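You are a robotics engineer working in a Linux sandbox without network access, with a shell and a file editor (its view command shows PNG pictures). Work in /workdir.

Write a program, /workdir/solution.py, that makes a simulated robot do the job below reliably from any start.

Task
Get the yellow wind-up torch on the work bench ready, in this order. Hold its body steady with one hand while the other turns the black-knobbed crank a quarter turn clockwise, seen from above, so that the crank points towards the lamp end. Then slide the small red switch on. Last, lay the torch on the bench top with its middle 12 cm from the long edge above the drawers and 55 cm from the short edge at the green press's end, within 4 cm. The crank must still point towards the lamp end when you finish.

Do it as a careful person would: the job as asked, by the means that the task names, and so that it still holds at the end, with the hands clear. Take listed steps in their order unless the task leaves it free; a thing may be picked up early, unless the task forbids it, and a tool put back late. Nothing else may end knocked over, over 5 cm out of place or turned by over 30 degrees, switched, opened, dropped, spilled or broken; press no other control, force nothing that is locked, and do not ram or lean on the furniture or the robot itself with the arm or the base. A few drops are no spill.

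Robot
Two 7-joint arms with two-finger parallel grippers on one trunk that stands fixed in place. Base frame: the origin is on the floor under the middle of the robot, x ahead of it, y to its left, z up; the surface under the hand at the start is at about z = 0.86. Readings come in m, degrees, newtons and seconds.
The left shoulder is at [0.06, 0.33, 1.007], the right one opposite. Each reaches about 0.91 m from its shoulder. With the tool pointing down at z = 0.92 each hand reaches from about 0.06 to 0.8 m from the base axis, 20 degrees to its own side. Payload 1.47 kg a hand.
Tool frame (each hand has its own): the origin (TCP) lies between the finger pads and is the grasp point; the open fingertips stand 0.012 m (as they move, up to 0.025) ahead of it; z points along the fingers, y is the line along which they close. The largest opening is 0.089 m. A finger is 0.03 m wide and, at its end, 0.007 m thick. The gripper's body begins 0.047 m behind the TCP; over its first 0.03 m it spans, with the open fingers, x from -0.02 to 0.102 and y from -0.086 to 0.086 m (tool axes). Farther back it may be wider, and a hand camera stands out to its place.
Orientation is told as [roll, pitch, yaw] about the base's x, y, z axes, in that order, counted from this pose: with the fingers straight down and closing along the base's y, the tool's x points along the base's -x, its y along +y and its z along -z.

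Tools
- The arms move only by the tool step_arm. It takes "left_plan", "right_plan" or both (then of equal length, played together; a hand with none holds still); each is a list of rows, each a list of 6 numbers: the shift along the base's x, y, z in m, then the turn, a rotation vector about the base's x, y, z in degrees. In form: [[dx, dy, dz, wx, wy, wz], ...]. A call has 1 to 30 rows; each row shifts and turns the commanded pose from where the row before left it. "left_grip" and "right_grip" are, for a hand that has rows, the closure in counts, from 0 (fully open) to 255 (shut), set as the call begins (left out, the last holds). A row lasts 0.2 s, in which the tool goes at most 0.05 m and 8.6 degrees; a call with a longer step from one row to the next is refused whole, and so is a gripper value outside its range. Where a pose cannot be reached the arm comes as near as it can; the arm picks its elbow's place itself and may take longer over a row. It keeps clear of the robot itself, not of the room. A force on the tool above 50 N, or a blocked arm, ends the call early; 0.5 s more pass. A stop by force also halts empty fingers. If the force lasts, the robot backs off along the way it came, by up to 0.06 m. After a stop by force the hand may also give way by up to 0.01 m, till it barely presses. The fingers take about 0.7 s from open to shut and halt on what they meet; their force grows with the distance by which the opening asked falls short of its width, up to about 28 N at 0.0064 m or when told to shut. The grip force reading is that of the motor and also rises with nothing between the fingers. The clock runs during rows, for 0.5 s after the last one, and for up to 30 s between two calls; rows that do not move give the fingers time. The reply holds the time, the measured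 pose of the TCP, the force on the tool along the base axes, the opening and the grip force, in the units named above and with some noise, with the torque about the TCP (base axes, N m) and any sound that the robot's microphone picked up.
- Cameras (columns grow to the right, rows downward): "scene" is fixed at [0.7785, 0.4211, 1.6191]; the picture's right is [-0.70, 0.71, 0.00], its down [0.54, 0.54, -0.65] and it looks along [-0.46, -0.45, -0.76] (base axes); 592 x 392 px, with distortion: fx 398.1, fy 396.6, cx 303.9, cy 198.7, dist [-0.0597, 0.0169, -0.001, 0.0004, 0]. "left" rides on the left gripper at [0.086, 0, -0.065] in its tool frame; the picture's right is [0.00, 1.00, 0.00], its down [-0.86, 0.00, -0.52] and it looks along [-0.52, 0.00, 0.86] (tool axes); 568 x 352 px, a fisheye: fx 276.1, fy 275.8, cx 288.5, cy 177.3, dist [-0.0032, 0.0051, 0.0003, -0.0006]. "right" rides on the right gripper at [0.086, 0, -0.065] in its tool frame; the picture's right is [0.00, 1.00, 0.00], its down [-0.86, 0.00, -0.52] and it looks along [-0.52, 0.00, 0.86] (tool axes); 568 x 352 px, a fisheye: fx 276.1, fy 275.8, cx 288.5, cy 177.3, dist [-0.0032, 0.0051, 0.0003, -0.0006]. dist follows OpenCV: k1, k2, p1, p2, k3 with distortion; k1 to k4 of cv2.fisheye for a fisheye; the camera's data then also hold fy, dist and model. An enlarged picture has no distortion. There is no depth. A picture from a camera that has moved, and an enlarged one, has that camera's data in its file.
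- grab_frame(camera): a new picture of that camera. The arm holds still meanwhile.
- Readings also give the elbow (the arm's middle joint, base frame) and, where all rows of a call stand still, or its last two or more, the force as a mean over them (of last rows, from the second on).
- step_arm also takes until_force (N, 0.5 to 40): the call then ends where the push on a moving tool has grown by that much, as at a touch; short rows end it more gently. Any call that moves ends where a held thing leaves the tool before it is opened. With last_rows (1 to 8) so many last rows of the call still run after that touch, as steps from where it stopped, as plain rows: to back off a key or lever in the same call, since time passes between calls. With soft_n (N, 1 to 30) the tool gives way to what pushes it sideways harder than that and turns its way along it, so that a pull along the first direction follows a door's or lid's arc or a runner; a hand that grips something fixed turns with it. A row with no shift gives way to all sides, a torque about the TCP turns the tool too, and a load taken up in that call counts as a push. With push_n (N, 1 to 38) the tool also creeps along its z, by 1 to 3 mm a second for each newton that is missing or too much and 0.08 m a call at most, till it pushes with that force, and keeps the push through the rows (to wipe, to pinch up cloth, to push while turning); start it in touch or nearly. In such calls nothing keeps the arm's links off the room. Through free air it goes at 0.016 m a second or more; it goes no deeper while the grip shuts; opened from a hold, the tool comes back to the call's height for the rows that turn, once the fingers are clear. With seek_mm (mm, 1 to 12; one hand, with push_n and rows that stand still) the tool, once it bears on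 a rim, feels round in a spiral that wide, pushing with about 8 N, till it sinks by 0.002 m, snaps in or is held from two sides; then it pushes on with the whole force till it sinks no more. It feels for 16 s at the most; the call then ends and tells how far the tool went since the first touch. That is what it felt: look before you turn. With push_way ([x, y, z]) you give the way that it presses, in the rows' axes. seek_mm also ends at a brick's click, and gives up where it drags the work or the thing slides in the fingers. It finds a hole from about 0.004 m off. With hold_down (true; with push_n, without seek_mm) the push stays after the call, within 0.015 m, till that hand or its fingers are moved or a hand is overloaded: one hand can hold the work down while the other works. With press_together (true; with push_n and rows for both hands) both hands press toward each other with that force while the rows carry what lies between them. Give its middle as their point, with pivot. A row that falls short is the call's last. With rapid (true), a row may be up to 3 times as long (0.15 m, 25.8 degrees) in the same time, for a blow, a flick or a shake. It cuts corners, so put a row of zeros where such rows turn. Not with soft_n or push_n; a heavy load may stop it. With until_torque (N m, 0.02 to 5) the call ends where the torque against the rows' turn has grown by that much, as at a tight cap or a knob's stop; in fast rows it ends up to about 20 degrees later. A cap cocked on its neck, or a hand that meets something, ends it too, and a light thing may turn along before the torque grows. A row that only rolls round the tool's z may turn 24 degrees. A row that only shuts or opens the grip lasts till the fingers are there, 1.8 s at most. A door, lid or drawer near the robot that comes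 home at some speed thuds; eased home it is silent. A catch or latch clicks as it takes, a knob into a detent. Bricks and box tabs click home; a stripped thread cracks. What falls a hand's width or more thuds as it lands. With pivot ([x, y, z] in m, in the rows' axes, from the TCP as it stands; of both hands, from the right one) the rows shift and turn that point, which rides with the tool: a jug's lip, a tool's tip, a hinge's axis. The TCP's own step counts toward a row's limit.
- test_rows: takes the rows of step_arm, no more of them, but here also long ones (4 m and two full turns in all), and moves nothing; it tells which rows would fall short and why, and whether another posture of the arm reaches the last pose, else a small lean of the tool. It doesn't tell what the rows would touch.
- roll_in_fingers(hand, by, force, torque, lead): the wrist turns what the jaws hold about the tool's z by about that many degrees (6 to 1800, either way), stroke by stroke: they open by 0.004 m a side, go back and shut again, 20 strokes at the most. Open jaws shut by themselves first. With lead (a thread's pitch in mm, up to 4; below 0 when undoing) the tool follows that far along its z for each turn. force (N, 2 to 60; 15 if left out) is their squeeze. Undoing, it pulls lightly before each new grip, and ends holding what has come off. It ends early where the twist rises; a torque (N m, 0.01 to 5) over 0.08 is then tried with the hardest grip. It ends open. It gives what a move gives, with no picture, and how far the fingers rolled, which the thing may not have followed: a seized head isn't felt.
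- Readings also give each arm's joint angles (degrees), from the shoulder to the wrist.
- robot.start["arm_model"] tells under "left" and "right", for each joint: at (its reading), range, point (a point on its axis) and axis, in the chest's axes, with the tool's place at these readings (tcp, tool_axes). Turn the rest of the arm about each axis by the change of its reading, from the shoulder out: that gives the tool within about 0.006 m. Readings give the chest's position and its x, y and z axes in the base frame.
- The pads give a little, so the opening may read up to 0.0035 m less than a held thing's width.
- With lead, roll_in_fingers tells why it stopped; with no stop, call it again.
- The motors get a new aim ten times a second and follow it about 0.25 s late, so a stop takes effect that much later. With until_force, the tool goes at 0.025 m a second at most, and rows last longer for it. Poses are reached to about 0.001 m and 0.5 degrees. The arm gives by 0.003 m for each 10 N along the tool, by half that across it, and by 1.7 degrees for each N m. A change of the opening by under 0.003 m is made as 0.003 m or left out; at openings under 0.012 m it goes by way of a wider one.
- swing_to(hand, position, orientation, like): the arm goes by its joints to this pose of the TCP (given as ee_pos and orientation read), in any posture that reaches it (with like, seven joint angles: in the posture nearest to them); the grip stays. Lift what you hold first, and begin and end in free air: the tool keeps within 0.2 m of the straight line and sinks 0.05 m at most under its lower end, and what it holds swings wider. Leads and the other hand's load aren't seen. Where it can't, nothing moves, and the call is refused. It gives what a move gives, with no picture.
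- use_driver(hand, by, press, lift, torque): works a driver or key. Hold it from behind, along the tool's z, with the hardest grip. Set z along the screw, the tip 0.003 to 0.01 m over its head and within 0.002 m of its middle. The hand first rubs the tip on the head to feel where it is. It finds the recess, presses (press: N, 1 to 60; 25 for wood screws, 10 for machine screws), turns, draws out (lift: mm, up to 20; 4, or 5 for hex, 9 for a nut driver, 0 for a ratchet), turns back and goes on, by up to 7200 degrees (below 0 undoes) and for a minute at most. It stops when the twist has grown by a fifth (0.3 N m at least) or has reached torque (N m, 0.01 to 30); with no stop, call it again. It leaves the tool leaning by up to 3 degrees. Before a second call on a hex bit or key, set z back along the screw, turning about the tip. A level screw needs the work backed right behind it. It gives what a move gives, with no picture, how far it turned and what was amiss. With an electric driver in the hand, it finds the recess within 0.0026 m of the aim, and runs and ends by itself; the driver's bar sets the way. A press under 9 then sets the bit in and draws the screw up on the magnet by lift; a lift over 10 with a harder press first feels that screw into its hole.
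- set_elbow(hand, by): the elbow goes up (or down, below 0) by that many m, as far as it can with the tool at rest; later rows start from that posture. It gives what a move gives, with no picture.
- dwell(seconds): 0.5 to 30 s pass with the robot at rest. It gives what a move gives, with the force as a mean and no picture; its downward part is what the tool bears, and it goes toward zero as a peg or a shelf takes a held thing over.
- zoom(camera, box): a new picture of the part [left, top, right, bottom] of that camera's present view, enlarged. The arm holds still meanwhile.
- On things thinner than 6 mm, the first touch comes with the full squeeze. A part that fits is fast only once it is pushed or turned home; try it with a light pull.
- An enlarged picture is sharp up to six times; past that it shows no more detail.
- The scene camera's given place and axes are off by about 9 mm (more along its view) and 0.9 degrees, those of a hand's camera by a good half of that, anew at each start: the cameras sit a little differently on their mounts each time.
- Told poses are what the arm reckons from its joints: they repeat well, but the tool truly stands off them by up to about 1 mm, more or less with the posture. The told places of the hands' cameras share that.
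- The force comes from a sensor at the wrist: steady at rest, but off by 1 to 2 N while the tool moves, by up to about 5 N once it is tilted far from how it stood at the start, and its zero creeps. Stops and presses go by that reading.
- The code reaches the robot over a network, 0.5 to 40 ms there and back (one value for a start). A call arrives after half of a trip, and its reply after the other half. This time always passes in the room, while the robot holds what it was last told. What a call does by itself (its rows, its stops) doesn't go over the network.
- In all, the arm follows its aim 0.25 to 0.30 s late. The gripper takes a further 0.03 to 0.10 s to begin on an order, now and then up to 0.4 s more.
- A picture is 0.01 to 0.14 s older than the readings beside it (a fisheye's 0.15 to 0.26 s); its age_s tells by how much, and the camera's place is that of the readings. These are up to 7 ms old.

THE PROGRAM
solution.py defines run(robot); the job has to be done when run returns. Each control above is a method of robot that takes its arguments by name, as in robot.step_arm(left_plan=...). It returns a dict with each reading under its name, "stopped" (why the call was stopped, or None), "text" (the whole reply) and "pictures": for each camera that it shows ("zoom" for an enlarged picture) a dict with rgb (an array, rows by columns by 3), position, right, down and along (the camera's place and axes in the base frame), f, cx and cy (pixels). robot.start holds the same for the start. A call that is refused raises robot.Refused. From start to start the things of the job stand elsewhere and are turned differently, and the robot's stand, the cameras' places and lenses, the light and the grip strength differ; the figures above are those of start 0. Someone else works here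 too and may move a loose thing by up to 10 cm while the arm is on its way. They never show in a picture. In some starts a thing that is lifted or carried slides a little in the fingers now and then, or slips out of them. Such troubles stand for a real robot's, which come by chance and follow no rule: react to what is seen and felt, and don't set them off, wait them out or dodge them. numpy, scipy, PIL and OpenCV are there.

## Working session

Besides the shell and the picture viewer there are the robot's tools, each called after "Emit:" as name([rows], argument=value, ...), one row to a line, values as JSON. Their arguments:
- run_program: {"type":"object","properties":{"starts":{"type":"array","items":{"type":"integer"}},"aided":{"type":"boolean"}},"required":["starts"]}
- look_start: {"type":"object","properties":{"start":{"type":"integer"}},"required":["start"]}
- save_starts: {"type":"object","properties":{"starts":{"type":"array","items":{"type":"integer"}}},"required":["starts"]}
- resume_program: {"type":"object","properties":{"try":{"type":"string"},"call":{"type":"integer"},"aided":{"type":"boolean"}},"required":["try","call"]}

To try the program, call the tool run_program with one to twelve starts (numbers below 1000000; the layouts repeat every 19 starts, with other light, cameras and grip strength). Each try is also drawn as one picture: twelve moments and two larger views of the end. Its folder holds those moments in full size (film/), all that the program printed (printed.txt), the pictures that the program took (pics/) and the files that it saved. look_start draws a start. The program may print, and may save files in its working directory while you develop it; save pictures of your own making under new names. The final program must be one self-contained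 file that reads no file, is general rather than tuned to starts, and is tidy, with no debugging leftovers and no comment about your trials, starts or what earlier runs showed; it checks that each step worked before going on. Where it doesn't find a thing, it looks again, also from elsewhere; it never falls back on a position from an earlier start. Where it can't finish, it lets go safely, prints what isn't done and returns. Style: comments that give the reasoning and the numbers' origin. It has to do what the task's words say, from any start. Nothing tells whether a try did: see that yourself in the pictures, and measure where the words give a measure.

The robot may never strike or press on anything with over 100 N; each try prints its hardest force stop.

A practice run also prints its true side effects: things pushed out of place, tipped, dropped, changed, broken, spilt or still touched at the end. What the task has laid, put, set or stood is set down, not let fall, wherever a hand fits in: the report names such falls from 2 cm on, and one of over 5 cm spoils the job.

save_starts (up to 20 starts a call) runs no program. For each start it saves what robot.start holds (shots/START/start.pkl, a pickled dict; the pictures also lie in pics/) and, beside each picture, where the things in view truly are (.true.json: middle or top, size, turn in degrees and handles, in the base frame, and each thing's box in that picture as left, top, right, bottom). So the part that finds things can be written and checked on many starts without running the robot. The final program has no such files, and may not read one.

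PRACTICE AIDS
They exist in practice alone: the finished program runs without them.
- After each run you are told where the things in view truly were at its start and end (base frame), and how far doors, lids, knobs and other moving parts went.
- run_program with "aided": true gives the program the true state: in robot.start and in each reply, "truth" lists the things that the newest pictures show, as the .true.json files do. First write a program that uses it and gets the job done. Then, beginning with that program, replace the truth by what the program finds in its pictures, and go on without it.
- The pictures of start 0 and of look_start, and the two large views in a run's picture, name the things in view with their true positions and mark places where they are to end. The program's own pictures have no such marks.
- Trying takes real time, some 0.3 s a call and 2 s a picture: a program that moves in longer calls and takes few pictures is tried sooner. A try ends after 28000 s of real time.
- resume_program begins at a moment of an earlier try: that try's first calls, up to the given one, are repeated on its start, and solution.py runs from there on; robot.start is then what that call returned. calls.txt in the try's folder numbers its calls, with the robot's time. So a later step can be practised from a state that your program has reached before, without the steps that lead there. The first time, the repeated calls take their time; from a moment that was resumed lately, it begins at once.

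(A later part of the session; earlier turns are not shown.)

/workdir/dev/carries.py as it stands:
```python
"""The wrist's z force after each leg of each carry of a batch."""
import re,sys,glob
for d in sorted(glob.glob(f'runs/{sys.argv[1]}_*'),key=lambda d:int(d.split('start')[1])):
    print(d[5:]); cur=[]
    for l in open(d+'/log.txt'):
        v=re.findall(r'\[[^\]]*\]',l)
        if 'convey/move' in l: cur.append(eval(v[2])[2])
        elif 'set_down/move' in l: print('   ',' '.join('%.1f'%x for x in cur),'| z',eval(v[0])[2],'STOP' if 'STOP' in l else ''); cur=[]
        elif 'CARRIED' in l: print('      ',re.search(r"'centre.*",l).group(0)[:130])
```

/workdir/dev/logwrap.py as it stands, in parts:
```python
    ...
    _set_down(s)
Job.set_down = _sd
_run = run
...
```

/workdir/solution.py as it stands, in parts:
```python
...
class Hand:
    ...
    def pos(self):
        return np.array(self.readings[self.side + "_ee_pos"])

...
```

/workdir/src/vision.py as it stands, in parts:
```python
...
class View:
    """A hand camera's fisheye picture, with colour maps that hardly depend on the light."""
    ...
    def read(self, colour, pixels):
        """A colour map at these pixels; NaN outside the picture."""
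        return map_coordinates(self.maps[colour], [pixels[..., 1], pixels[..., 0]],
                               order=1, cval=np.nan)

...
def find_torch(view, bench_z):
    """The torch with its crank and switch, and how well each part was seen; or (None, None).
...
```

Emit:
run_program(starts=[314,315,316,317,318,319,320,321,322,323])

```text
start 314: the program ran to its end; ended at 187 s after 125 calls; force stops 0; side effects: none; picture: runs/020_start314/film.png
truly, at the start (base frame, m): wind-up torch middle [0.388, -0.061, 0.883], turned 66.0 degrees; torch crank middle [0.423, -0.047, 0.917], turned to 0.0 degrees (shut 0.0, open 360.0); torch switch middle [0.381, -0.097, 0.904], slid to -0.0 (shut 0.0, open 0.012); bench top top [0.994, 0.562, 0.86], turned 45.0 degrees
truly, at the end (base frame, m): wind-up torch middle [0.676, 0.251, 0.883], turned 45.0 degrees; torch crank middle [0.678, 0.252, 0.917], turned to 88.2 degrees (shut 0.0, open 360.0); torch switch middle [0.648, 0.229, 0.904], slid to 0.012 (shut 0.0, open 0.012); bench top top [0.994, 0.562, 0.86], turned 45.0 degrees; kitchen scale tare button middle [0.629, -0.353, 0.879], slid to -0.0 (shut 0.0, open 0.002)
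truly, parts that move: torch crank turns from 0 (shut) to 360 (open) degrees: 0 at the start, -1.5 to 88.3 on the way, 88.2 at the end; torch switch slides from 0 (shut) to 12 (open) mm: -0 at the start, -0 to 12 on the way, 12 at the end; kitchen scale tare button slides from 0 (shut) to 2 (open) mm: -0 at the start, -0 to -0 on the way, -0 at the end; bench far right top drawer slides from 0 (shut) to 347 (open) mm: 0 at the start, 0 to 0 on the way, 0 at the end; battery test button slides from 0 (shut) to 3 (open) mm: -0 at the start, -0 to -0 on the way, -0 at the end; print button slides from 0 (shut) to 3 (open) mm: -0 at the start, -0 to -0 on the way, -0 at the end; label word dial turns from -60 (shut) to 60 (open) degrees: -0 at the start, -0 to -0 on the way, -0 at the end
Done: switch on, crank 2 degrees off the lamp, middle 12.0 cm from the long edge and 55.1 cm from the short one.

start 315: the program ran to its end; ended at 296 s after 220 calls; force stops 0; side effects: none; picture: runs/020_start315/film.png
truly, at the start (base frame, m): wind-up torch middle [0.319, -0.02, 0.883], turned 29.0 degrees; torch crank middle [0.356, -0.029, 0.917], turned to 0.0 degrees (shut 0.0, open 360.0); torch switch middle [0.292, -0.044, 0.904], slid to -0.0 (shut 0.0, open 0.012); bench top top [0.958, 0.527, 0.86], turned 45.0 degrees; kitchen scale tare button middle [0.593, -0.388, 0.879], slid to -0.0 (shut 0.0, open 0.002)
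truly, at the end (base frame, m): wind-up torch middle [0.642, 0.214, 0.883], turned 45.0 degrees; torch crank middle [0.643, 0.216, 0.917], turned to 91.1 degrees (shut 0.0, open 360.0); torch switch middle [0.614, 0.192, 0.904], slid to 0.012 (shut 0.0, open 0.012); bench top top [0.958, 0.527, 0.86], turned 45.0 degrees; kitchen scale tare button middle [0.593, -0.388, 0.879], slid to -0.0 (shut 0.0, open 0.002)
truly, parts that move: torch crank turns from 0 (shut) to 360 (open) degrees: 0 at the start, -1.7 to 91.1 on the way, 91.1 at the end; torch switch slides from 0 (shut) to 12 (open) mm: -0 at the start, -0 to 12 on the way, 12 at the end; kitchen scale tare button slides from 0 (shut) to 2 (open) mm: -0 at the start, -0 to -0 on the way, -0 at the end; bench far right top drawer slides from 0 (shut) to 347 (open) mm: 0 at the start, 0 to 0 on the way, 0 at the end; press ram slides from 0 (shut) to 80 (open) mm: -0 at the start, -0 to -0 on the way, -0 at the end; print button slides from 0 (shut) to 3 (open) mm: -0 at the start, -0 to -0 on the way, -0 at the end; label word dial turns from -60 (shut) to 60 (open) degrees: -0 at the start, -0 to -0 on the way, -0 at the end; battery test button slides from 0 (shut) to 3 (open) mm: -0 at the start, -0 to -0 on the way, -0 at the end
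Done: switch on, crank 1 degrees off the lamp, middle 12.0 cm from the long edge and 55.0 cm from the short one.

start 316: the program ran to its end; ended at 213 s after 144 calls; force stops 0; side effects: none; picture: runs/020_start316/film.png
truly, at the start (base frame, m): wind-up torch middle [0.427, -0.049, 0.883], turned -48.0 degrees; torch crank middle [0.426, -0.087, 0.917], turned to 0.0 degrees (shut 0.0, open 360.0); torch switch middle [0.397, -0.028, 0.904], slid to 0.0 (shut 0.0, open 0.012); bench top top [0.958, 0.527, 0.86], turned 45.0 degrees; kitchen scale tare button middle [0.593, -0.388, 0.879], slid to -0.0 (shut 0.0, open 0.002)
truly, at the end (base frame, m): wind-up torch middle [0.643, 0.204, 0.883], turned 44.0 degrees; torch crank middle [0.644, 0.205, 0.917], turned to 89.6 degrees (shut 0.0, open 360.0); torch switch middle [0.615, 0.182, 0.904], slid to 0.012 (shut 0.0, open 0.012); bench top top [0.958, 0.527, 0.86], turned 45.0 degrees; kitchen scale tare button middle [0.593, -0.388, 0.879], slid to -0.0 (shut 0.0, open 0.002)
truly, parts that move: torch crank turns from 0 (shut) to 360 (open) degrees: 0 at the start, -2 to 89.7 on the way, 89.6 at the end; torch switch slides from 0 (shut) to 12 (open) mm: 0 at the start, 0 to 12 on the way, 12 at the end; kitchen scale tare button slides from 0 (shut) to 2 (open) mm: -0 at the start, -0 to -0 on the way, -0 at the end; bench far right top drawer slides from 0 (shut) to 347 (open) mm: 0 at the start, 0 to 0 on the way, 0 at the end; press ram slides from 0 (shut) to 80 (open) mm: -0 at the start, -0 to -0 on the way, -0 at the end; battery test button slides from 0 (shut) to 3 (open) mm: -0 at the start, -0 to -0 on the way, -0 at the end; print button slides from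 0 (shut) to 3 (open) mm: -0 at the start, -0 to -0 on the way, -0 at the end; label word dial turns from -60 (shut) to 60 (open) degrees: -0 at the start, -0 to -0 on the way, -0 at the end
Done: switch on, crank 0 degrees off the lamp, middle 12.1 cm from the long edge and 55.0 cm from the short one.

start 317: the program ran to its end; ended at 187 s after 125 calls; force stops 0; side effects: none; picture: runs/020_start317/film.png
truly, at the start (base frame, m): wind-up torch middle [0.314, -0.082, 0.883], turned -19.0 degrees; torch crank middle [0.331, -0.116, 0.917], turned to 0.0 degrees (shut 0.0, open 360.0); torch switch middle [0.278, -0.078, 0.904], slid to -0.0 (shut 0.0, open 0.012); bench top top [0.923, 0.491, 0.86], turned 45.0 degrees; kitchen scale tare button middle [0.558, -0.424, 0.879], slid to -0.0 (shut 0.0, open 0.002)
truly, at the end (base frame, m): wind-up torch middle [0.609, 0.179, 0.883], turned 45.0 degrees; torch crank middle [0.611, 0.18, 0.917], turned to 89.9 degrees (shut 0.0, open 360.0); torch switch middle [0.581, 0.157, 0.904], slid to 0.012 (shut 0.0, open 0.012); bench top top [0.923, 0.491, 0.86], turned 45.0 degrees; kitchen scale tare button middle [0.558, -0.424, 0.879], slid to -0.0 (shut 0.0, open 0.002)
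truly, parts that move: torch crank turns from 0 (shut) to 360 (open) degrees: 0 at the start, -2 to 89.9 on the way, 89.9 at the end; torch switch slides from 0 (shut) to 12 (open) mm: -0 at the start, -0 to 12 on the way, 12 at the end; kitchen scale tare button slides from 0 (shut) to 2 (open) mm: -0 at the start, -0 to -0 on the way, -0 at the end; bench far right top drawer slides from 0 (shut) to 347 (open) mm: 0 at the start, 0 to 0 on the way, 0 at the end; press ram slides from 0 (shut) to 80 (open) mm: -0 at the start, -0 to -0 on the way, -0 at the end; battery test button slides from 0 (shut) to 3 (open) mm: -0 at the start, -0 to -0 on the way, -0 at the end; print button slides from 0 (shut) to 3 (open) mm: -0 at the start, -0 to -0 on the way, -0 at the end; label word dial turns from -60 (shut) to 60 (open) degrees: -0 at the start, -0 to -0 on the way, -0 at the end
Done: switch on, crank 0 degrees off the lamp, middle 12.0 cm from the long edge and 55.0 cm from the short one.

start 318: the program ran to its end; ended at 189 s after 124 calls; force stops 0; side effects: none; picture: runs/020_start318/film.png
truly, at the start (base frame, m): wind-up torch middle [0.473, 0.049, 0.883], turned 49.0 degrees; torch crank middle [0.511, 0.053, 0.917], turned to 0.0 degrees (shut 0.0, open 360.0); torch switch middle [0.456, 0.017, 0.904], slid to -0.0 (shut 0.0, open 0.012); bench top top [0.923, 0.491, 0.86], turned 45.0 degrees
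truly, at the end (base frame, m): wind-up torch middle [0.605, 0.175, 0.883], turned 44.0 degrees; torch crank middle [0.607, 0.175, 0.917], turned to 88.8 degrees (shut 0.0, open 360.0); torch switch middle [0.577, 0.153, 0.904], slid to 0.012 (shut 0.0, open 0.012); bench top top [0.923, 0.491, 0.86], turned 45.0 degrees; kitchen scale tare button middle [0.558, -0.424, 0.879], slid to -0.0 (shut 0.0, open 0.002)
truly, parts that move: torch crank turns from 0 (shut) to 360 (open) degrees: 0 at the start, -1.9 to 89.1 on the way, 88.8 at the end; torch switch slides from 0 (shut) to 12 (open) mm: -0 at the start, -0 to 12 on the way, 12 at the end; kitchen scale tare button slides from 0 (shut) to 2 (open) mm: -0 at the start, -0 to -0 on the way, -0 at the end; bench far right top drawer slides from 0 (shut) to 347 (open) mm: 0 at the start, 0 to 0 on the way, 0 at the end; press ram slides from 0 (shut) to 80 (open) mm: -0 at the start, -0 to -0 on the way, -0 at the end; battery test button slides from 0 (shut) to 3 (open) mm: -0 at the start, -0 to -0 on the way, -0 at the end; print button slides from 0 (shut) to 3 (open) mm: -0 at the start, -0 to -0 on the way, -0 at the end; label word dial turns from -60 (shut) to 60 (open) degrees: -0 at the start, -0 to -0 on the way, -0 at the end
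Done: switch on, crank 1 degrees off the lamp, middle 12.0 cm from the long edge and 55.0 cm from the short one.

start 319: the program ran to its end; ended at 223 s after 147 calls; force stops 0; side effects: none; picture: runs/020_start319/film.png
truly, at the start (base frame, m): wind-up torch middle [0.366, -0.123, 0.883], turned 26.0 degrees; torch crank middle [0.402, -0.134, 0.917], turned to 0.0 degrees (shut 0.0, open 360.0); torch switch middle [0.338, -0.146, 0.904], slid to -0.0 (shut 0.0, open 0.012); bench top top [0.958, 0.527, 0.86], turned 45.0 degrees
truly, at the end (base frame, m): wind-up torch middle [0.633, 0.203, 0.883], turned 44.0 degrees; torch crank middle [0.634, 0.204, 0.917], turned to 88.4 degrees (shut 0.0, open 360.0); torch switch middle [0.604, 0.181, 0.904], slid to 0.012 (shut 0.0, open 0.012); bench top top [0.958, 0.527, 0.86], turned 45.0 degrees; kitchen scale tare button middle [0.593, -0.388, 0.879], slid to -0.0 (shut 0.0, open 0.002)
truly, parts that move: torch crank turns from 0 (shut) to 360 (open) degrees: 0 at the start, -2.9 to 88.4 on the way, 88.4 at the end; torch switch slides from 0 (shut) to 12 (open) mm: -0 at the start, -0 to 12 on the way, 12 at the end; kitchen scale tare button slides from 0 (shut) to 2 (open) mm: -0 at the start, -0 to -0 on the way, -0 at the end; bench far right top drawer slides from 0 (shut) to 347 (open) mm: 0 at the start, 0 to 0 on the way, 0 at the end; print button slides from 0 (shut) to 3 (open) mm: -0 at the start, -0 to -0 on the way, -0 at the end; label word dial turns from -60 (shut) to 60 (open) degrees: -0 at the start, -0 to -0 on the way, -0 at the end
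Done: switch on, crank 2 degrees off the lamp, middle 12.0 cm from the long edge and 55.0 cm from the short one.

start 320: the program ran to its end; ended at 186 s after 122 calls; force stops 0; side effects: none; picture: runs/020_start320/film.png
truly, at the start (base frame, m): wind-up torch middle [0.342, -0.035, 0.883], turned -163.0 degrees; torch crank middle [0.308, -0.019, 0.917], turned to 0.0 degrees (shut 0.0, open 360.0); torch switch middle [0.373, -0.017, 0.904], slid to -0.0 (shut 0.0, open 0.012); bench top top [0.923, 0.491, 0.86], turned 45.0 degrees
truly, at the end (base frame, m): wind-up torch middle [0.605, 0.172, 0.883], turned 45.0 degrees; torch crank middle [0.606, 0.173, 0.917], turned to 88.5 degrees (shut 0.0, open 360.0); torch switch middle [0.577, 0.15, 0.904], slid to 0.012 (shut 0.0, open 0.012); bench top top [0.923, 0.491, 0.86], turned 45.0 degrees; kitchen scale tare button middle [0.558, -0.424, 0.879], slid to -0.0 (shut 0.0, open 0.002)
truly, parts that move: torch crank turns from 0 (shut) to 360 (open) degrees: 0 at the start, -0.3 to 88.5 on the way, 88.5 at the end; torch switch slides from 0 (shut) to 12 (open) mm: -0 at the start, -0 to 12 on the way, 12 at the end; kitchen scale tare button slides from 0 (shut) to 2 (open) mm: -0 at the start, -0 to -0 on the way, -0 at the end; bench far right top drawer slides from 0 (shut) to 347 (open) mm: 0 at the start, 0 to 0 on the way, 0 at the end; press ram slides from 0 (shut) to 80 (open) mm: -0 at the start, -0 to -0 on the way, -0 at the end; print button slides from 0 (shut) to 3 (open) mm: -0 at the start, -0 to -0 on the way, -0 at the end; label word dial turns from -60 (shut) to 60 (open) degrees: -0 at the start, -0 to -0 on the way, -0 at the end
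Done: switch on, crank 1 degrees off the lamp, middle 12.1 cm from the long edge and 54.9 cm from the short one.

start 321: the program ran to its end; ended at 210 s after 144 calls; force stops 0; side effects: none; picture: runs/020_start321/film.png
truly, at the start (base frame, m): wind-up torch middle [0.36, -0.086, 0.883], turned -48.0 degrees; torch crank middle [0.359, -0.124, 0.917], turned to 0.0 degrees (shut 0.0, open 360.0); torch switch middle [0.33, -0.066, 0.904], slid to -0.0 (shut 0.0, open 0.012); bench top top [0.923, 0.491, 0.86], turned 45.0 degrees
truly, at the end (base frame, m): wind-up torch middle [0.602, 0.172, 0.883], turned 45.0 degrees; torch crank middle [0.603, 0.173, 0.917], turned to 90.0 degrees (shut 0.0, open 360.0); torch switch middle [0.574, 0.149, 0.904], slid to 0.012 (shut 0.0, open 0.012); bench top top [0.923, 0.491, 0.86], turned 45.0 degrees; kitchen scale tare button middle [0.558, -0.424, 0.879], slid to -0.0 (shut 0.0, open 0.002)
truly, parts that move: torch crank turns from 0 (shut) to 360 (open) degrees: 0 at the start, -0.6 to 90 on the way, 90 at the end; torch switch slides from 0 (shut) to 12 (open) mm: -0 at the start, -0 to 12 on the way, 12 at the end; kitchen scale tare button slides from 0 (shut) to 2 (open) mm: -0 at the start, -0 to -0 on the way, -0 at the end; bench far right top drawer slides from 0 (shut) to 347 (open) mm: 0 at the start, 0 to 0 on the way, 0 at the end; press ram slides from 0 (shut) to 80 (open) mm: -0 at the start, -0 to -0 on the way, -0 at the end; label word dial turns from -60 (shut) to 60 (open) degrees: -0 at the start, -0 to -0 on the way, -0 at the end; print button slides from 0 (shut) to 3 (open) mm: -0 at the start, -0 to -0 on the way, -0 at the end
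Done: switch on, crank 0 degrees off the lamp, middle 12.0 cm from the long edge and 55.1 cm from the short one.

start 322: the program ran to its end; ended at 229 s after 162 calls; force stops 0; side effects: none; picture: runs/020_start322/film.png
truly, at the start (base frame, m): wind-up torch middle [0.478, 0.137, 0.883], turned -100.0 degrees; torch crank middle [0.448, 0.115, 0.917], turned to 0.0 degrees (shut 0.0, open 360.0); torch switch middle [0.476, 0.174, 0.904], slid to -0.0 (shut 0.0, open 0.012); bench top top [0.958, 0.527, 0.86], turned 45.0 degrees
truly, at the end (base frame, m): wind-up torch middle [0.642, 0.209, 0.883], turned 46.0 degrees; torch crank middle [0.643, 0.21, 0.917], turned to 89.7 degrees (shut 0.0, open 360.0); torch switch middle [0.614, 0.186, 0.904], slid to 0.012 (shut 0.0, open 0.012); bench top top [0.958, 0.527, 0.86], turned 45.0 degrees; kitchen scale tare button middle [0.593, -0.388, 0.879], slid to -0.0 (shut 0.0, open 0.002)
truly, parts that move: torch crank turns from 0 (shut) to 360 (open) degrees: 0 at the start, -0.4 to 89.8 on the way, 89.7 at the end; torch switch slides from 0 (shut) to 12 (open) mm: -0 at the start, -0 to 12 on the way, 12 at the end; kitchen scale tare button slides from 0 (shut) to 2 (open) mm: -0 at the start, -0 to -0 on the way, -0 at the end; bench far right top drawer slides from 0 (shut) to 347 (open) mm: 0 at the start, 0 to 0 on the way, 0 at the end; print button slides from 0 (shut) to 3 (open) mm: -0 at the start, -0 to -0 on the way, -0 at the end; press ram slides from 0 (shut) to 80 (open) mm: -0 at the start, -0 to -0 on the way, -0 at the end; label word dial turns from -60 (shut) to 60 (open) degrees: -0 at the start, -0 to -0 on the way, -0 at the end; battery test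 button slides from 0 (shut) to 3 (open) mm: -0 at the start, -0 to -0 on the way, -0 at the end
Done: switch on, crank 0 degrees off the lamp, middle 12.0 cm from the long edge and 54.9 cm from the short one.

start 323: the program ran to its end; ended at 190 s after 126 calls; force stops 0; side effects: none; picture: runs/020_start323/film.png
truly, at the start (base frame, m): wind-up torch middle [0.414, 0.041, 0.883], turned 18.0 degrees; torch crank middle [0.448, 0.025, 0.917], turned to 0.0 degrees (shut 0.0, open 360.0); torch switch middle [0.382, 0.022, 0.904], slid to -0.0 (shut 0.0, open 0.012); bench top top [0.958, 0.527, 0.86], turned 45.0 degrees; kitchen scale tare button middle [0.593, -0.388, 0.879], slid to -0.0 (shut 0.0, open 0.002)
truly, at the end (base frame, m): wind-up torch middle [0.642, 0.22, 0.883], turned 44.0 degrees; torch crank middle [0.643, 0.221, 0.917], turned to 90.0 degrees (shut 0.0, open 360.0); torch switch middle [0.613, 0.198, 0.904], slid to 0.012 (shut 0.0, open 0.012); bench top top [0.958, 0.527, 0.86], turned 45.0 degrees; kitchen scale tare button middle [0.593, -0.388, 0.879], slid to -0.0 (shut 0.0, open 0.002)
truly, parts that move: torch crank turns from 0 (shut) to 360 (open) degrees: 0 at the start, -1.4 to 90.3 on the way, 90 at the end; torch switch slides from 0 (shut) to 12 (open) mm: -0 at the start, -0 to 12 on the way, 12 at the end; kitchen scale tare button slides from 0 (shut) to 2 (open) mm: -0 at the start, -0 to -0 on the way, -0 at the end; bench far right top drawer slides from 0 (shut) to 347 (open) mm: 0 at the start, 0 to 0 on the way, 0 at the end; print button slides from 0 (shut) to 3 (open) mm: -0 at the start, -0 to -0 on the way, -0 at the end; label word dial turns from -60 (shut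) to 60 (open) degrees: -0 at the start, -0 to -0 on the way, -0 at the end; battery test button slides from 0 (shut) to 3 (open) mm: -0 at the start, -0 to -0 on the way, -0 at the end
Done: switch on, crank 1 degrees off the lamp, middle 12.0 cm from the long edge and 55.0 cm from the short one.
```

```bash
cd /workdir; cat > dev/story.py <<'E'
"""Where the torch lay in each picture of a try, with the grasps marked."""
import sys,glob,json
from PIL import Image
exec(open('src/vision.py').read())
for d in sorted(glob.glob(sys.argv[1]),key=lambda d:int(d.split('start')[1])):
    out=[];last=None;after=False
    for f in sorted(glob.glob(d+'/pics/*.json')):
        if 'scene' in f or 'true' in f or '/000_' in f: continue
        p=json.load(open(f)); p['rgb']=np.array(Image.open(f[:-5]+'.png').convert('RGB')); p['position']=np.array(p['position'])
        z=p['position'][2]; left='left' in f
        if left and 0.955<z<0.97 and p['along'][2]<-0.8: out.append('G'); after=True; continue
        if left and z<1.01 and p['along'][2]>-0.95 and 0.99<z: out.append('T'); continue
        t,sh=find_torch(View(p,p['position']),0.86)
        if t is None: out.append('?'); continue
        if last is None or after or np.linalg.norm((t.pos-last.pos)[:2])>0.018:
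            out.append(('' if after or last is None else 'MOVED')+'(%.2f,%.2f,%.0f)'%(*t.pos[:2],t.yaw))
        last=t;after=False
    print(d.split('start')[1],' '.join(out),flush=True)
E
export OMP_NUM_THREADS=1 OPENBLAS_NUM_THREADS=1; python3 dev/story.py 'runs/019_*' > /tmp/a.txt & python3 dev/story.py 'runs/020_*' > /tmp/b.txt; wait; cat /tmp/a.txt /tmp/b.txt; cmp solution.py runs/020_start323/solution.py && echo same file
```

```text
304 (0.41,0.04,18) G (0.40,-0.04,90) T G (0.64,0.21,45)
305 (0.47,0.05,-132) G (0.40,-0.05,90) MOVED(0.34,-0.02,80) G (0.40,-0.05,90) T G (0.64,0.21,45)
306 (0.35,-0.08,161) G (0.40,-0.04,90) T G (0.65,0.22,45)
307 (0.42,0.05,-136) G (0.40,-0.04,90) T G (0.60,0.18,45)
308 (0.49,-0.00,-176) G (0.40,-0.05,90) T G (0.63,0.21,44)
309 (0.48,0.09,-107) G (0.42,-0.06,90) T G (0.68,0.17,44)
310 (0.43,-0.03,-87) G (0.43,-0.04,-57) G (0.43,-0.04,-28) G (0.40,-0.04,90) T G (0.64,0.21,45)
311 (0.49,0.03,-25) G (0.46,-0.02,33) G (0.41,-0.05,90) T G (0.45,-0.02,81) G (0.64,0.15,45)
312 (0.33,-0.12,113) G (0.42,-0.06,91) MOVED(0.44,-0.01,88) G (0.43,-0.04,89) T G (0.53,0.04,69) G (0.64,0.14,45)
313 (0.45,0.03,79) G (0.40,-0.04,90) T G (0.47,0.03,77) G (0.64,0.21,44)
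314 (0.39,-0.06,66) G (0.40,-0.04,90) T G (0.67,0.25,45)
315 (0.32,-0.02,29) G (0.37,-0.03,65) G (0.40,-0.04,90) T G (0.48,0.04,74) G (0.50,0.07,69) G (0.52,0.08,66) G (0.56,0.12,59) G (0.64,0.22,44)
316 (0.43,-0.05,-48) G (0.42,-0.04,-48) G (0.40,-0.05,90) T G (0.65,0.21,44)
317 (0.32,-0.09,-19) G (0.39,-0.05,90) T G (0.62,0.18,45)
318 (0.48,0.05,49) G (0.40,-0.04,90) T G (0.61,0.18,44)
319 (0.37,-0.12,26) G (0.37,-0.10,38) G (0.40,-0.04,90) T G (0.63,0.21,44)
320 (0.34,-0.04,-163) G (0.40,-0.04,90) T G (0.61,0.17,45)
321 (0.37,-0.09,-48) G (0.40,-0.05,90) T MOVED(0.40,-0.03,90) G (0.58,0.15,51) G (0.61,0.18,45)
322 (0.47,0.14,-100) MOVED(0.56,0.12,-116) G (0.40,-0.05,90) T G (0.40,-0.05,90) G (0.64,0.21,46)
323 (0.41,0.04,18) G (0.40,-0.04,90) T G (0.64,0.22,44)
same file
```

```bash
cd /workdir; python3 - <<'E'
import glob,json
from PIL import Image
exec(open('src/vision.py').read())
np.set_printoptions(precision=4,suppress=True)
for f in sorted(glob.glob('runs/020_start321/pics/*.json')):
    if 'scene' in f or '/000_' in f: continue
    p=json.load(open(f)); p['rgb']=np.array(Image.open(f[:-5]+'.png').convert('RGB')); p['position']=np.array(p['position'])
    t,sh=find_torch(View(p,p['position']),0.86)
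    print(f[-14:],p['position'],t and (t.pos,round(t.yaw,1),round(t.crank,1),round(t.slide*1000,1)))
E
cp solution.py dev/solution_final.py
sed 's/^Job.set_down = _sd$//' dev/logwrap.py > /tmp/lw.py; cat /tmp/lw.py >> solution.py
```

```text
/007_left.json [ 0.269  -0.0894  1.0892] (array([ 0.3714, -0.0899,  0.8567]), np.float64(-47.6), np.float64(89.3), np.float64(-0.0))
/011_left.json [ 0.3709 -0.0692  1.1065] (array([ 0.3621, -0.0772,  0.8502]), np.float64(-47.5), np.float64(90.6), np.float64(-0.2))
/015_left.json [ 0.4492 -0.0795  1.0892] (array([ 0.3468, -0.0832,  0.8561]), np.float64(-47.5), np.float64(90.4), np.float64(-0.4))
/019_left.json [ 0.4107 -0.1426  1.0277] (array([ 0.3534, -0.0753,  0.8561]), np.float64(-47.5), np.float64(90.5), np.float64(0.0))
/024_left.json [ 0.4113 -0.1434  0.9615] (array([ 0.3536, -0.0755,  0.8558]), np.float64(-47.6), np.float64(78.4), np.float64(0.0))
/041_left.json [0.399  0.0464 1.0893] (array([ 0.3962, -0.0535,  0.8561]), np.float64(90.5), np.float64(90.7), np.float64(0.0))
048_right.json [ 0.4012 -0.0625  1.1088] (array([ 0.3975, -0.0396,  0.8653]), np.float64(90.0), np.float64(90.0), np.float64(-0.2))
052_right.json [ 0.4825 -0.0405  1.0925] (array([ 0.4051, -0.0396,  0.8635]), np.float64(90.0), np.float64(90.3), np.float64(0.6))
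056_right.json [ 0.4046 -0.1246  1.0911] (array([ 0.4039, -0.0462,  0.8625]), np.float64(89.9), np.float64(89.8), np.float64(-0.1))
/063_left.json [0.4008 0.1067 1.043 ] (array([ 0.403 , -0.0378,  0.8471]), np.float64(90.1), np.float64(89.7), np.float64(0.0))
/069_left.json [0.3989 0.0289 0.9973] (array([ 0.4031, -0.0377,  0.8475]), np.float64(90.2), np.float64(90.1), np.float64(0.0))
074_right.json [ 0.4021 -0.1597  1.0732] (array([ 0.4036, -0.0462,  0.8613]), np.float64(90.1), np.float64(89.6), np.float64(-0.2))
090_right.json [ 0.4    -0.1602  1.0732] (array([ 0.4033, -0.0466,  0.8616]), np.float64(89.8), np.float64(0.6), np.float64(-0.1))
107_right.json [ 0.4003 -0.161   1.074 ] (array([ 0.4029, -0.0468,  0.8616]), np.float64(89.6), np.float64(0.8), np.float64(12.0))
/116_left.json [ 0.3983 -0.1377  1.0267] (array([ 0.4022, -0.0285,  0.856 ]), np.float64(90.1), np.float64(0.8), np.float64(11.9))
/121_left.json [ 0.3985 -0.1364  0.9619] (array([ 0.402 , -0.0288,  0.8564]), np.float64(90.1), np.float64(0.5), np.float64(11.9))
/146_left.json [0.5187 0.0775 1.0893] (array([0.5825, 0.1483, 0.8557]), np.float64(50.8), np.float64(0.4), np.float64(11.9))
/150_left.json [0.5112 0.067  1.0272] (array([0.582 , 0.1479, 0.8562]), np.float64(50.6), np.float64(0.5), np.float64(11.8))
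/154_left.json [0.5105 0.0658 0.9626] (array([0.5819, 0.1472, 0.8566]), np.float64(50.6), np.float64(0.4), np.float64(12.0))
/167_left.json [0.5397 0.1113 1.0896] (array([0.6129, 0.1779, 0.8558]), np.float64(44.9), np.float64(0.2), np.float64(12.2))
/170_left.json [0.5191 0.0878 1.0725] (array([0.6131, 0.1782, 0.858 ]), np.float64(45.0), np.float64(0.1), np.float64(12.0))
```

Emit:
run_program(starts=[315,321], aided=true)

```text
start 315: the program ran to its end; ended at 205 s after 142 calls; force stops 0; side effects: none; picture: runs/021_start315/film.png
truly, at the start (base frame, m): wind-up torch middle [0.319, -0.02, 0.883], turned 29.0 degrees; torch crank middle [0.356, -0.029, 0.917], turned to 0.0 degrees (shut 0.0, open 360.0); torch switch middle [0.292, -0.044, 0.904], slid to -0.0 (shut 0.0, open 0.012); bench top top [0.958, 0.527, 0.86], turned 45.0 degrees; kitchen scale tare button middle [0.593, -0.388, 0.879], slid to -0.0 (shut 0.0, open 0.002)
truly, at the end (base frame, m): wind-up torch middle [0.642, 0.214, 0.883], turned 45.0 degrees; torch crank middle [0.644, 0.214, 0.917], turned to 88.7 degrees (shut 0.0, open 360.0); torch switch middle [0.614, 0.191, 0.904], slid to 0.012 (shut 0.0, open 0.012); bench top top [0.958, 0.527, 0.86], turned 45.0 degrees; kitchen scale tare button middle [0.593, -0.388, 0.879], slid to -0.0 (shut 0.0, open 0.002)
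truly, parts that move: torch crank turns from 0 (shut) to 360 (open) degrees: 0 at the start, -0.9 to 89.1 on the way, 88.7 at the end; torch switch slides from 0 (shut) to 12 (open) mm: -0 at the start, -0 to 12 on the way, 12 at the end; kitchen scale tare button slides from 0 (shut) to 2 (open) mm: -0 at the start, -0 to -0 on the way, -0 at the end; bench far right top drawer slides from 0 (shut) to 347 (open) mm: 0 at the start, 0 to 0 on the way, 0 at the end; bench far right second drawer slides from 0 (shut) to 347 (open) mm: 0 at the start, 0 to 0 on the way, 0 at the end; press ram slides from 0 (shut) to 80 (open) mm: -0 at the start, -0 to -0 on the way, -0 at the end; label word dial turns from -60 (shut) to 60 (open) degrees: -0 at the start, -0 to -0 on the way, -0 at the end; battery test button slides from 0 (shut) to 3 (open) mm: -0 at the start, -0 to -0 on the way, -0 at the end
Done: switch on, crank 2 degrees off the lamp, middle 12.0 cm from the long edge and 55.0 cm from the short one.

start 321: the program ran to its end; ended at 264 s after 183 calls; force stops 0; side effects: none; picture: runs/021_start321/film.png
truly, at the start (base frame, m): wind-up torch middle [0.36, -0.086, 0.883], turned -48.0 degrees; torch crank middle [0.359, -0.124, 0.917], turned to 0.0 degrees (shut 0.0, open 360.0); torch switch middle [0.33, -0.066, 0.904], slid to -0.0 (shut 0.0, open 0.012); bench top top [0.923, 0.491, 0.86], turned 45.0 degrees
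truly, at the end (base frame, m): wind-up torch middle [0.603, 0.171, 0.883], turned 45.0 degrees; torch crank middle [0.604, 0.172, 0.917], turned to 89.0 degrees (shut 0.0, open 360.0); torch switch middle [0.575, 0.149, 0.904], slid to 0.012 (shut 0.0, open 0.012); bench top top [0.923, 0.491, 0.86], turned 45.0 degrees; kitchen scale tare button middle [0.558, -0.424, 0.879], slid to -0.0 (shut 0.0, open 0.002)
truly, parts that move: torch crank turns from 0 (shut) to 360 (open) degrees: 0 at the start, -3.7 to 89.1 on the way, 89 at the end; torch switch slides from 0 (shut) to 12 (open) mm: -0 at the start, -0 to 12 on the way, 12 at the end; kitchen scale tare button slides from 0 (shut) to 2 (open) mm: -0 at the start, -0 to -0 on the way, -0 at the end; bench far right top drawer slides from 0 (shut) to 347 (open) mm: 0 at the start, 0 to 0 on the way, 0 at the end; press ram slides from 0 (shut) to 80 (open) mm: -0 at the start, -0 to -0 on the way, -0 at the end; label word dial turns from -60 (shut) to 60 (open) degrees: -0 at the start, -0 to -0 on the way, -0 at the end; print button slides from 0 (shut) to 3 (open) mm: -0 at the start, -0 to -0 on the way, -0 at the end
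Done: switch on, crank 1 degrees off the lamp, middle 12.1 cm from the long edge and 55.1 cm from the short one.
```

```bash
cd /workdir; cp dev/solution_final.py solution.py; md5sum solution.py; python3 dev/carries.py 021; grep -h 'carry/grasp/grip l 2 {.left_grip.: 255' runs/021_*/log.txt | cut -c1-140; python3 - <<'E'
# the set-down lasts 14 rows when the torch hung free and ends early by force when it already lay on the bench
import glob,re
for d in sorted(glob.glob('runs/019_*')+glob.glob('runs/020_*'),key=lambda d:int(d.split('start')[1])):
    C=[(float(l.split()[1]),l.split()[3]) for l in open(d+'/calls.txt') if re.match(r'\d+ [\d.]+ s',l)]
    out=[]
    for i in range(2,len(C)-1):
        if C[i][1]=='step_arm' and C[i-1][1]=='dwell' and C[i+1][1]=='step_arm' : out.append('%.1f'%(C[i][0]-C[i-1][0]))
    print(d.split('start')[1],out)
E
grep -h -B1 'set_down/move' runs/021_*/log.txt runs/013_*/log.txt | grep -v '^--' | cut -c1-100 | head -40
```

```text
5be7477d9bd898262b822e7c8fb84cbe  solution.py
021_start315
    -2.4 -2.2 -2.3 -2.6 -2.2 -2.4 -2.4 -2.4 | z 0.8971 
    -2.3 -2.2 -2.3 -2.2 -2.2 -2.2 -2.3 -2.2 -2.2 -2.2 -2.2 -2.0 -2.4 -2.4 -2.2 -1.8 -1.9 -2.0 -2.5 | z 0.8979 
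021_start321
    -0.1 | z 0.9126 STOP
    -2.4 -2.2 -0.1 | z 0.9176 STOP
    -2.1 -2.3 -2.2 -2.5 | z 0.8973 
    -1.8 -2.0 -2.1 -2.0 | z 0.8982 
    -2.0 -1.9 -1.7 -1.6 -1.6 -1.6 -1.9 -1.7 -1.5 -1.7 -1.4 -1.3 -1.9 -1.9 -1.4 -1.8 | z 0.8983 
28 40.0 set_square/carry/grasp/grip l 2 {'left_grip': 255} [0.2884, -0.1232, 0.8973] [-0.3, 0.2, 44.3] F [0.4, 0.3, 0.1] w 0.052 q [29, 14, 
110 165.4 lay_down/carry/grasp/grip l 2 {'left_grip': 255} [0.4008, -0.0495, 0.8977] [0.4, 0.2, 89.0] F [0.6, -0.2, 0.2] w 0.052 q [54, 12, 
21 31.4 set_square/carry/grasp/grip l 2 {'left_grip': 255} [0.3534, -0.0798, 0.8976] [0.1, -0.1, 132.6] F [0.1, -0.1, 0.2] w 0.052 q [28, 12
38 52.0 set_square/carry/grasp/grip l 2 {'left_grip': 255} [0.3537, -0.0801, 0.8989] [0.0, -0.2, 133.1] F [-0.2, 0.3, 0.4] w 0.052 q [29, 12
57 80.5 set_square/carry/grasp/grip l 2 {'left_grip': 255} [0.369, -0.0695, 0.8973] [-0.2, -0.1, 7.8] F [-0.4, 0.6, 0.4] w 0.052 q [22, 13, 
94 135.1 work_controls/hold_tail/set_square/carry/grasp/grip l 2 {'left_grip': 255} [0.3663, -0.0005, 0.8982] [0.1, 0.1, 81.6] F [-0.1, -0.2
156 229.9 lay_down/carry/grasp/grip l 2 {'left_grip': 255} [0.3997, -0.0511, 0.8984] [0.0, -0.1, 89.6] F [-0.1, -0.4, 0.5] w 0.052 q [33, 12
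304 []
305 []
306 []
307 []
308 []
309 []
310 ['2.0', '2.1']
311 ['2.0', '2.1']
312 ['2.0', '1.9', '2.1']
313 ['2.0']
314 []
315 ['1.9', '2.1', '2.2', '2.2', '2.0']
316 ['2.5']
317 []
318 []
319 ['2.1']
320 []
321 ['2.0']
322 ['2.0']
323 []
36 49.2 set_square/carry/convey/move l 3  [0.4002, -0.0504, 0.9158] [0.0, 0.2, 89.8] F [0.1, 0.2, -2
37 52.6 set_square/carry/set_down/move l 14 {'until_force': 15.0} [0.4001, -0.0499, 0.8971] [0.0, 0.
129 187.4 lay_down/carry/convey/move l 3  [0.6349, 0.2071, 0.9158] [-0.1, 0.0, 44.5] F [0.5, -0.2, -
130 190.8 lay_down/carry/set_down/move l 14 {'until_force': 15.0} [0.6347, 0.207, 0.8979] [0.1, 0.2,
22 33.3 set_square/carry/convey/move l 3  [0.3532, -0.0791, 0.9152] [0.0, 0.1, 132.6] F [0.2, 0.0, -
24 36.7 set_square/carry/set_down/move l 13 {'until_force': 15.0} [0.3541, -0.0808, 0.9126] [0.0, 0.
41 57.2 set_square/carry/convey/move l 6  [0.3725, -0.0681, 0.9175] [0.2, 0.2, -172.2] F [0.4, -0.3,
43 60.1 set_square/carry/set_down/move l 15 {'until_force': 15.0} [0.3723, -0.0681, 0.9176] [0.2, 0.
61 86.9 set_square/carry/convey/move l 6  [0.4, -0.0498, 0.9164] [0.0, -0.2, 90.2] F [0.0, -0.1, -2.
62 90.2 set_square/carry/set_down/move l 14 {'until_force': 15.0} [0.4004, -0.0505, 0.8973] [-0.1, -
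98 139.7 work_controls/hold_tail/set_square/carry/convey/move l 3  [0.4001, -0.0502, 0.916] [0.1, 0.
99 143.1 work_controls/hold_tail/set_square/carry/set_down/move l 14 {'until_force': 15.0} [0.4004, 
172 248.3 lay_down/carry/convey/move l 3  [0.595, 0.1643, 0.9167] [0.1, 0.0, 44.7] F [-0.2, 0.0, -1.
173 251.7 lay_down/carry/set_down/move l 14 {'until_force': 15.0} [0.5957, 0.1638, 0.8983] [0.0, 0.0
      CARRIED {'name': 'wind-up torch', 'centre': [0.4, -0.041, 0.902], 'size': [0.135, 0.052, 0.046
28 41.9 set_square/carry/set_down/move l 14 {'until_force': 15.0} [0.4003, -0.0502, 0.8976] [0.0, 0.
      CARRIED {'name': 'wind-up torch', 'centre': [0.678, 0.239, 0.901], 'size': [0.135, 0.052, 0.04
120 180.1 lay_down/carry/set_down/move l 14 {'until_force': 15.0} [0.672, 0.2336, 0.898] [0.0, 0.0, 
      CARRIED {'name': 'wind-up torch', 'centre': [0.38, -0.032, 0.883], 'size': [0.135, 0.052, 0.04
30 41.5 set_square/carry/set_down/move l 14 {'until_force': 15.0} [0.3876, -0.0455, 0.9169] [0.1, 0.
      CARRIED {'name': 'wind-up torch', 'centre': [0.4, -0.042, 0.902], 'size': [0.135, 0.052, 0.046
49 63.4 set_square/carry/set_down/move l 14 {'until_force': 15.0} [0.4002, -0.0511, 0.8977] [-0.2, 0
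      CARRIED {'name': 'wind-up torch', 'centre': [0.602, 0.183, 0.901], 'size': [0.135, 0.052, 0.04
142 201.3 lay_down/carry/set_down/move l 14 {'until_force': 15.0} [0.5965, 0.1766, 0.8984] [0.1, 0.2
      CARRIED {'name': 'wind-up torch', 'centre': [0.472, 0.0, 0.883], 'size': [0.135, 0.052, 0.046]
41 52.6 set_square/carry/set_down/move l 14 {'until_force': 15.0} [0.48, 0.0031, 0.9168] [0.1, 0.1, 
      CARRIED {'name': 'wind-up torch', 'centre': [0.413, -0.053, 0.902], 'size': [0.135, 0.052, 0.0
64 81.3 set_square/carry/set_down/move l 14 {'until_force': 15.0} [0.413, -0.0632, 0.8976] [0.1, 0.2
      CARRIED {'name': 'wind-up torch', 'centre': [0.472, -0.004, 0.883], 'size': [0.135, 0.052, 0.0
145 205.0 lay_down/carry/set_down/move l 15 {'until_force': 15.0} [0.4709, -0.009, 0.9171] [-0.2, 0.
      CARRIED {'name': 'wind-up torch', 'centre': [0.668, 0.173, 0.9], 'size': [0.135, 0.052, 0.046]
177 243.0 lay_down/carry/set_down/move l 14 {'until_force': 15.0} [0.6614, 0.1661, 0.8988] [-0.1, 0.
      CARRIED {'name': 'wind-up torch', 'centre': [0.449, 0.031, 0.883], 'size': [0.135, 0.052, 0.04
26 37.7 set_square/carry/set_down/move l 15 {'until_force': 15.0} [0.4479, 0.021, 0.9175] [0.2, 0.2,
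      CARRIED {'name': 'wind-up torch', 'centre': [0.4, -0.04, 0.9], 'size': [0.135, 0.052, 0.046], 
48 62.9 set_square/carry/set_down/move l 14 {'until_force': 15.0} [0.4003, -0.0508, 0.8986] [-0.2, 0
      CARRIED {'name': 'wind-up torch', 'centre': [0.639, 0.209, 0.902], 'size': [0.135, 0.052, 0.04
139 199.8 lay_down/carry/set_down/move l 14 {'until_force': 15.0} [0.6326, 0.2022, 0.8984] [0.0, 0.1
```

Emit:
run_program(starts=[1001,2002,3003,4004])

```text
start 1001: the program ran to its end; ended at 191 s after 128 calls; force stops 0; side effects: none; picture: runs/022_start1001/film.png
truly, at the start (base frame, m): wind-up torch middle [0.314, -0.082, 0.883], turned -19.0 degrees; torch crank middle [0.331, -0.116, 0.917], turned to 0.0 degrees (shut 0.0, open 360.0); torch switch middle [0.278, -0.078, 0.904], slid to -0.0 (shut 0.0, open 0.012); bench top top [0.923, 0.491, 0.86], turned 45.0 degrees
truly, at the end (base frame, m): wind-up torch middle [0.607, 0.17, 0.883], turned 45.0 degrees; torch crank middle [0.608, 0.171, 0.917], turned to 89.1 degrees (shut 0.0, open 360.0); torch switch middle [0.579, 0.148, 0.904], slid to 0.012 (shut 0.0, open 0.012); bench top top [0.923, 0.491, 0.86], turned 45.0 degrees; kitchen scale tare button middle [0.558, -0.424, 0.879], slid to -0.0 (shut 0.0, open 0.002)
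truly, parts that move: torch crank turns from 0 (shut) to 360 (open) degrees: 0 at the start, -0.3 to 89.1 on the way, 89.1 at the end; torch switch slides from 0 (shut) to 12 (open) mm: -0 at the start, -0 to 12 on the way, 12 at the end; kitchen scale tare button slides from 0 (shut) to 2 (open) mm: -0 at the start, -0 to -0 on the way, -0 at the end; bench far right top drawer slides from 0 (shut) to 347 (open) mm: 0 at the start, 0 to 0 on the way, 0 at the end; press ram slides from 0 (shut) to 80 (open) mm: -0 at the start, -0 to -0 on the way, -0 at the end; battery test button slides from 0 (shut) to 3 (open) mm: -0 at the start, -0 to -0 on the way, -0 at the end; print button slides from 0 (shut) to 3 (open) mm: -0 at the start, -0 to -0 on the way, -0 at the end; label word dial turns from -60 (shut) to 60 (open) degrees: -0 at the start, -0 to -0 on the way, -0 at the end
Done: switch on, crank 0 degrees off the lamp, middle 12.1 cm from the long edge and 54.8 cm from the short one.

start 2002: the program ran to its end; ended at 189 s after 126 calls; force stops 0; side effects: none; picture: runs/022_start2002/film.png
truly, at the start (base frame, m): wind-up torch middle [0.492, 0.021, 0.883], turned -25.0 degrees; torch crank middle [0.507, -0.013, 0.917], turned to 0.0 degrees (shut 0.0, open 360.0); torch switch middle [0.457, 0.029, 0.904], slid to -0.0 (shut 0.0, open 0.012); bench top top [0.958, 0.456, 0.86], turned 45.0 degrees
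truly, at the end (base frame, m): wind-up torch middle [0.633, 0.142, 0.883], turned 45.0 degrees; torch crank middle [0.634, 0.143, 0.917], turned to 89.2 degrees (shut 0.0, open 360.0); torch switch middle [0.605, 0.119, 0.904], slid to 0.012 (shut 0.0, open 0.012); bench top top [0.958, 0.456, 0.86], turned 45.0 degrees; kitchen scale tare button middle [0.593, -0.459, 0.879], slid to -0.0 (shut 0.0, open 0.002)
truly, parts that move: torch crank turns from 0 (shut) to 360 (open) degrees: 0 at the start, -1.3 to 89.5 on the way, 89.2 at the end; torch switch slides from 0 (shut) to 12 (open) mm: -0 at the start, -0 to 12 on the way, 12 at the end; kitchen scale tare button slides from 0 (shut) to 2 (open) mm: -0 at the start, -0 to -0 on the way, -0 at the end; bench far right top drawer slides from 0 (shut) to 347 (open) mm: 0 at the start, 0 to 0 on the way, 0 at the end; print button slides from 0 (shut) to 3 (open) mm: -0 at the start, -0 to -0 on the way, -0 at the end; label word dial turns from -60 (shut) to 60 (open) degrees: -0 at the start, -0 to -0 on the way, -0 at the end
Done: switch on, crank 0 degrees off the lamp, middle 12.0 cm from the long edge and 55.1 cm from the short one.

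start 3003: the program ran to its end; ended at 198 s after 135 calls; force stops 0; side effects: none; picture: runs/022_start3003/film.png
truly, at the start (base frame, m): wind-up torch middle [0.476, 0.045, 0.883], turned -132.0 degrees; torch crank middle [0.438, 0.042, 0.917], turned to 0.0 degrees (shut 0.0, open 360.0); torch switch middle [0.493, 0.077, 0.904], slid to -0.0 (shut 0.0, open 0.012); bench top top [0.958, 0.527, 0.86], turned 45.0 degrees
truly, at the end (base frame, m): wind-up torch middle [0.642, 0.21, 0.883], turned 45.0 degrees; torch crank middle [0.643, 0.211, 0.917], turned to 89.4 degrees (shut 0.0, open 360.0); torch switch middle [0.614, 0.188, 0.904], slid to 0.012 (shut 0.0, open 0.012); bench top top [0.958, 0.527, 0.86], turned 45.0 degrees; kitchen scale tare button middle [0.593, -0.388, 0.879], slid to -0.0 (shut 0.0, open 0.002)
truly, parts that move: torch crank turns from 0 (shut) to 360 (open) degrees: 0 at the start, -0.9 to 89.9 on the way, 89.4 at the end; torch switch slides from 0 (shut) to 12 (open) mm: -0 at the start, -0 to 12 on the way, 12 at the end; kitchen scale tare button slides from 0 (shut) to 2 (open) mm: -0 at the start, -0 to -0 on the way, -0 at the end; bench far right top drawer slides from 0 (shut) to 347 (open) mm: 0 at the start, 0 to 0 on the way, 0 at the end; press ram slides from 0 (shut) to 80 (open) mm: -0 at the start, -0 to -0 on the way, -0 at the end; battery test button slides from 0 (shut) to 3 (open) mm: -0 at the start, -0 to -0 on the way, -0 at the end; print button slides from 0 (shut) to 3 (open) mm: -0 at the start, -0 to -0 on the way, -0 at the end; label word dial turns from -60 (shut) to 60 (open) degrees: -0 at the start, -0 to -0 on the way, -0 at the end
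Done: switch on, crank 1 degrees off the lamp, middle 12.0 cm from the long edge and 55.0 cm from the short one.

start 4004: the program ran to its end; ended at 187 s after 125 calls; force stops 0; side effects: none; picture: runs/022_start4004/film.png
truly, at the start (base frame, m): wind-up torch middle [0.473, 0.049, 0.883], turned 49.0 degrees; torch crank middle [0.511, 0.053, 0.917], turned to 0.0 degrees (shut 0.0, open 360.0); torch switch middle [0.456, 0.017, 0.904], slid to -0.0 (shut 0.0, open 0.012); bench top top [0.923, 0.491, 0.86], turned 45.0 degrees
truly, at the end (base frame, m): wind-up torch middle [0.622, 0.169, 0.883], turned 45.0 degrees; torch crank middle [0.624, 0.17, 0.917], turned to 89.3 degrees (shut 0.0, open 360.0); torch switch middle [0.594, 0.147, 0.904], slid to 0.012 (shut 0.0, open 0.012); bench top top [0.923, 0.491, 0.86], turned 45.0 degrees; kitchen scale tare button middle [0.558, -0.424, 0.879], slid to -0.0 (shut 0.0, open 0.002)
truly, parts that move: torch crank turns from 0 (shut) to 360 (open) degrees: 0 at the start, -1.4 to 89.3 on the way, 89.3 at the end; torch switch slides from 0 (shut) to 12 (open) mm: -0 at the start, -0 to 12 on the way, 12 at the end; kitchen scale tare button slides from 0 (shut) to 2 (open) mm: -0 at the start, -0 to -0 on the way, -0 at the end; bench far right top drawer slides from 0 (shut) to 347 (open) mm: 0 at the start, 0 to 0 on the way, 0 at the end; press ram slides from 0 (shut) to 80 (open) mm: -0 at the start, -0 to -0 on the way, -0 at the end; battery test button slides from 0 (shut) to 3 (open) mm: -0 at the start, -0 to -0 on the way, -0 at the end; print button slides from 0 (shut) to 3 (open) mm: -0 at the start, -0 to -0 on the way, -0 at the end; label word dial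 turns from -60 (shut) to 60 (open) degrees: -0 at the start, -0 to -0 on the way, -0 at the end
Done: switch on, crank 0 degrees off the lamp, middle 12.1 cm from the long edge and 55.0 cm from the short one.
```

```bash
cd /workdir; python3 dev/story.py 'runs/022_*'; python3 - <<'E'
import glob,re
for d in sorted(glob.glob('runs/022_*')):
    C=[(float(l.split()[1]),l.split()[3]) for l in open(d+'/calls.txt') if re.match(r'\d+ [\d.]+ s',l)]
    print(d[9:],['%.1f'%(C[i][0]-C[i-1][0]) for i in range(2,len(C)-1) if C[i][1]=='step_arm' and C[i-1][1]=='dwell'])
E
cmp solution.py runs/022_start4004/solution.py && echo "solution.py is the file that was tried"
```

```text
1001 (0.31,-0.09,-19) G (0.39,-0.04,90) T G (0.61,0.16,45)
2002 (0.50,0.02,-25) G (0.41,-0.06,90) T G (0.64,0.14,45)
3003 (0.48,0.05,-132) G (0.40,-0.04,90) T G (0.64,0.21,44)
4004 (0.48,0.05,49) G (0.40,-0.04,90) T MOVED(0.41,-0.03,89) G (0.62,0.17,45)
start1001 []
start2002 []
start3003 []
start4004 []
solution.py is the file that was tried
```

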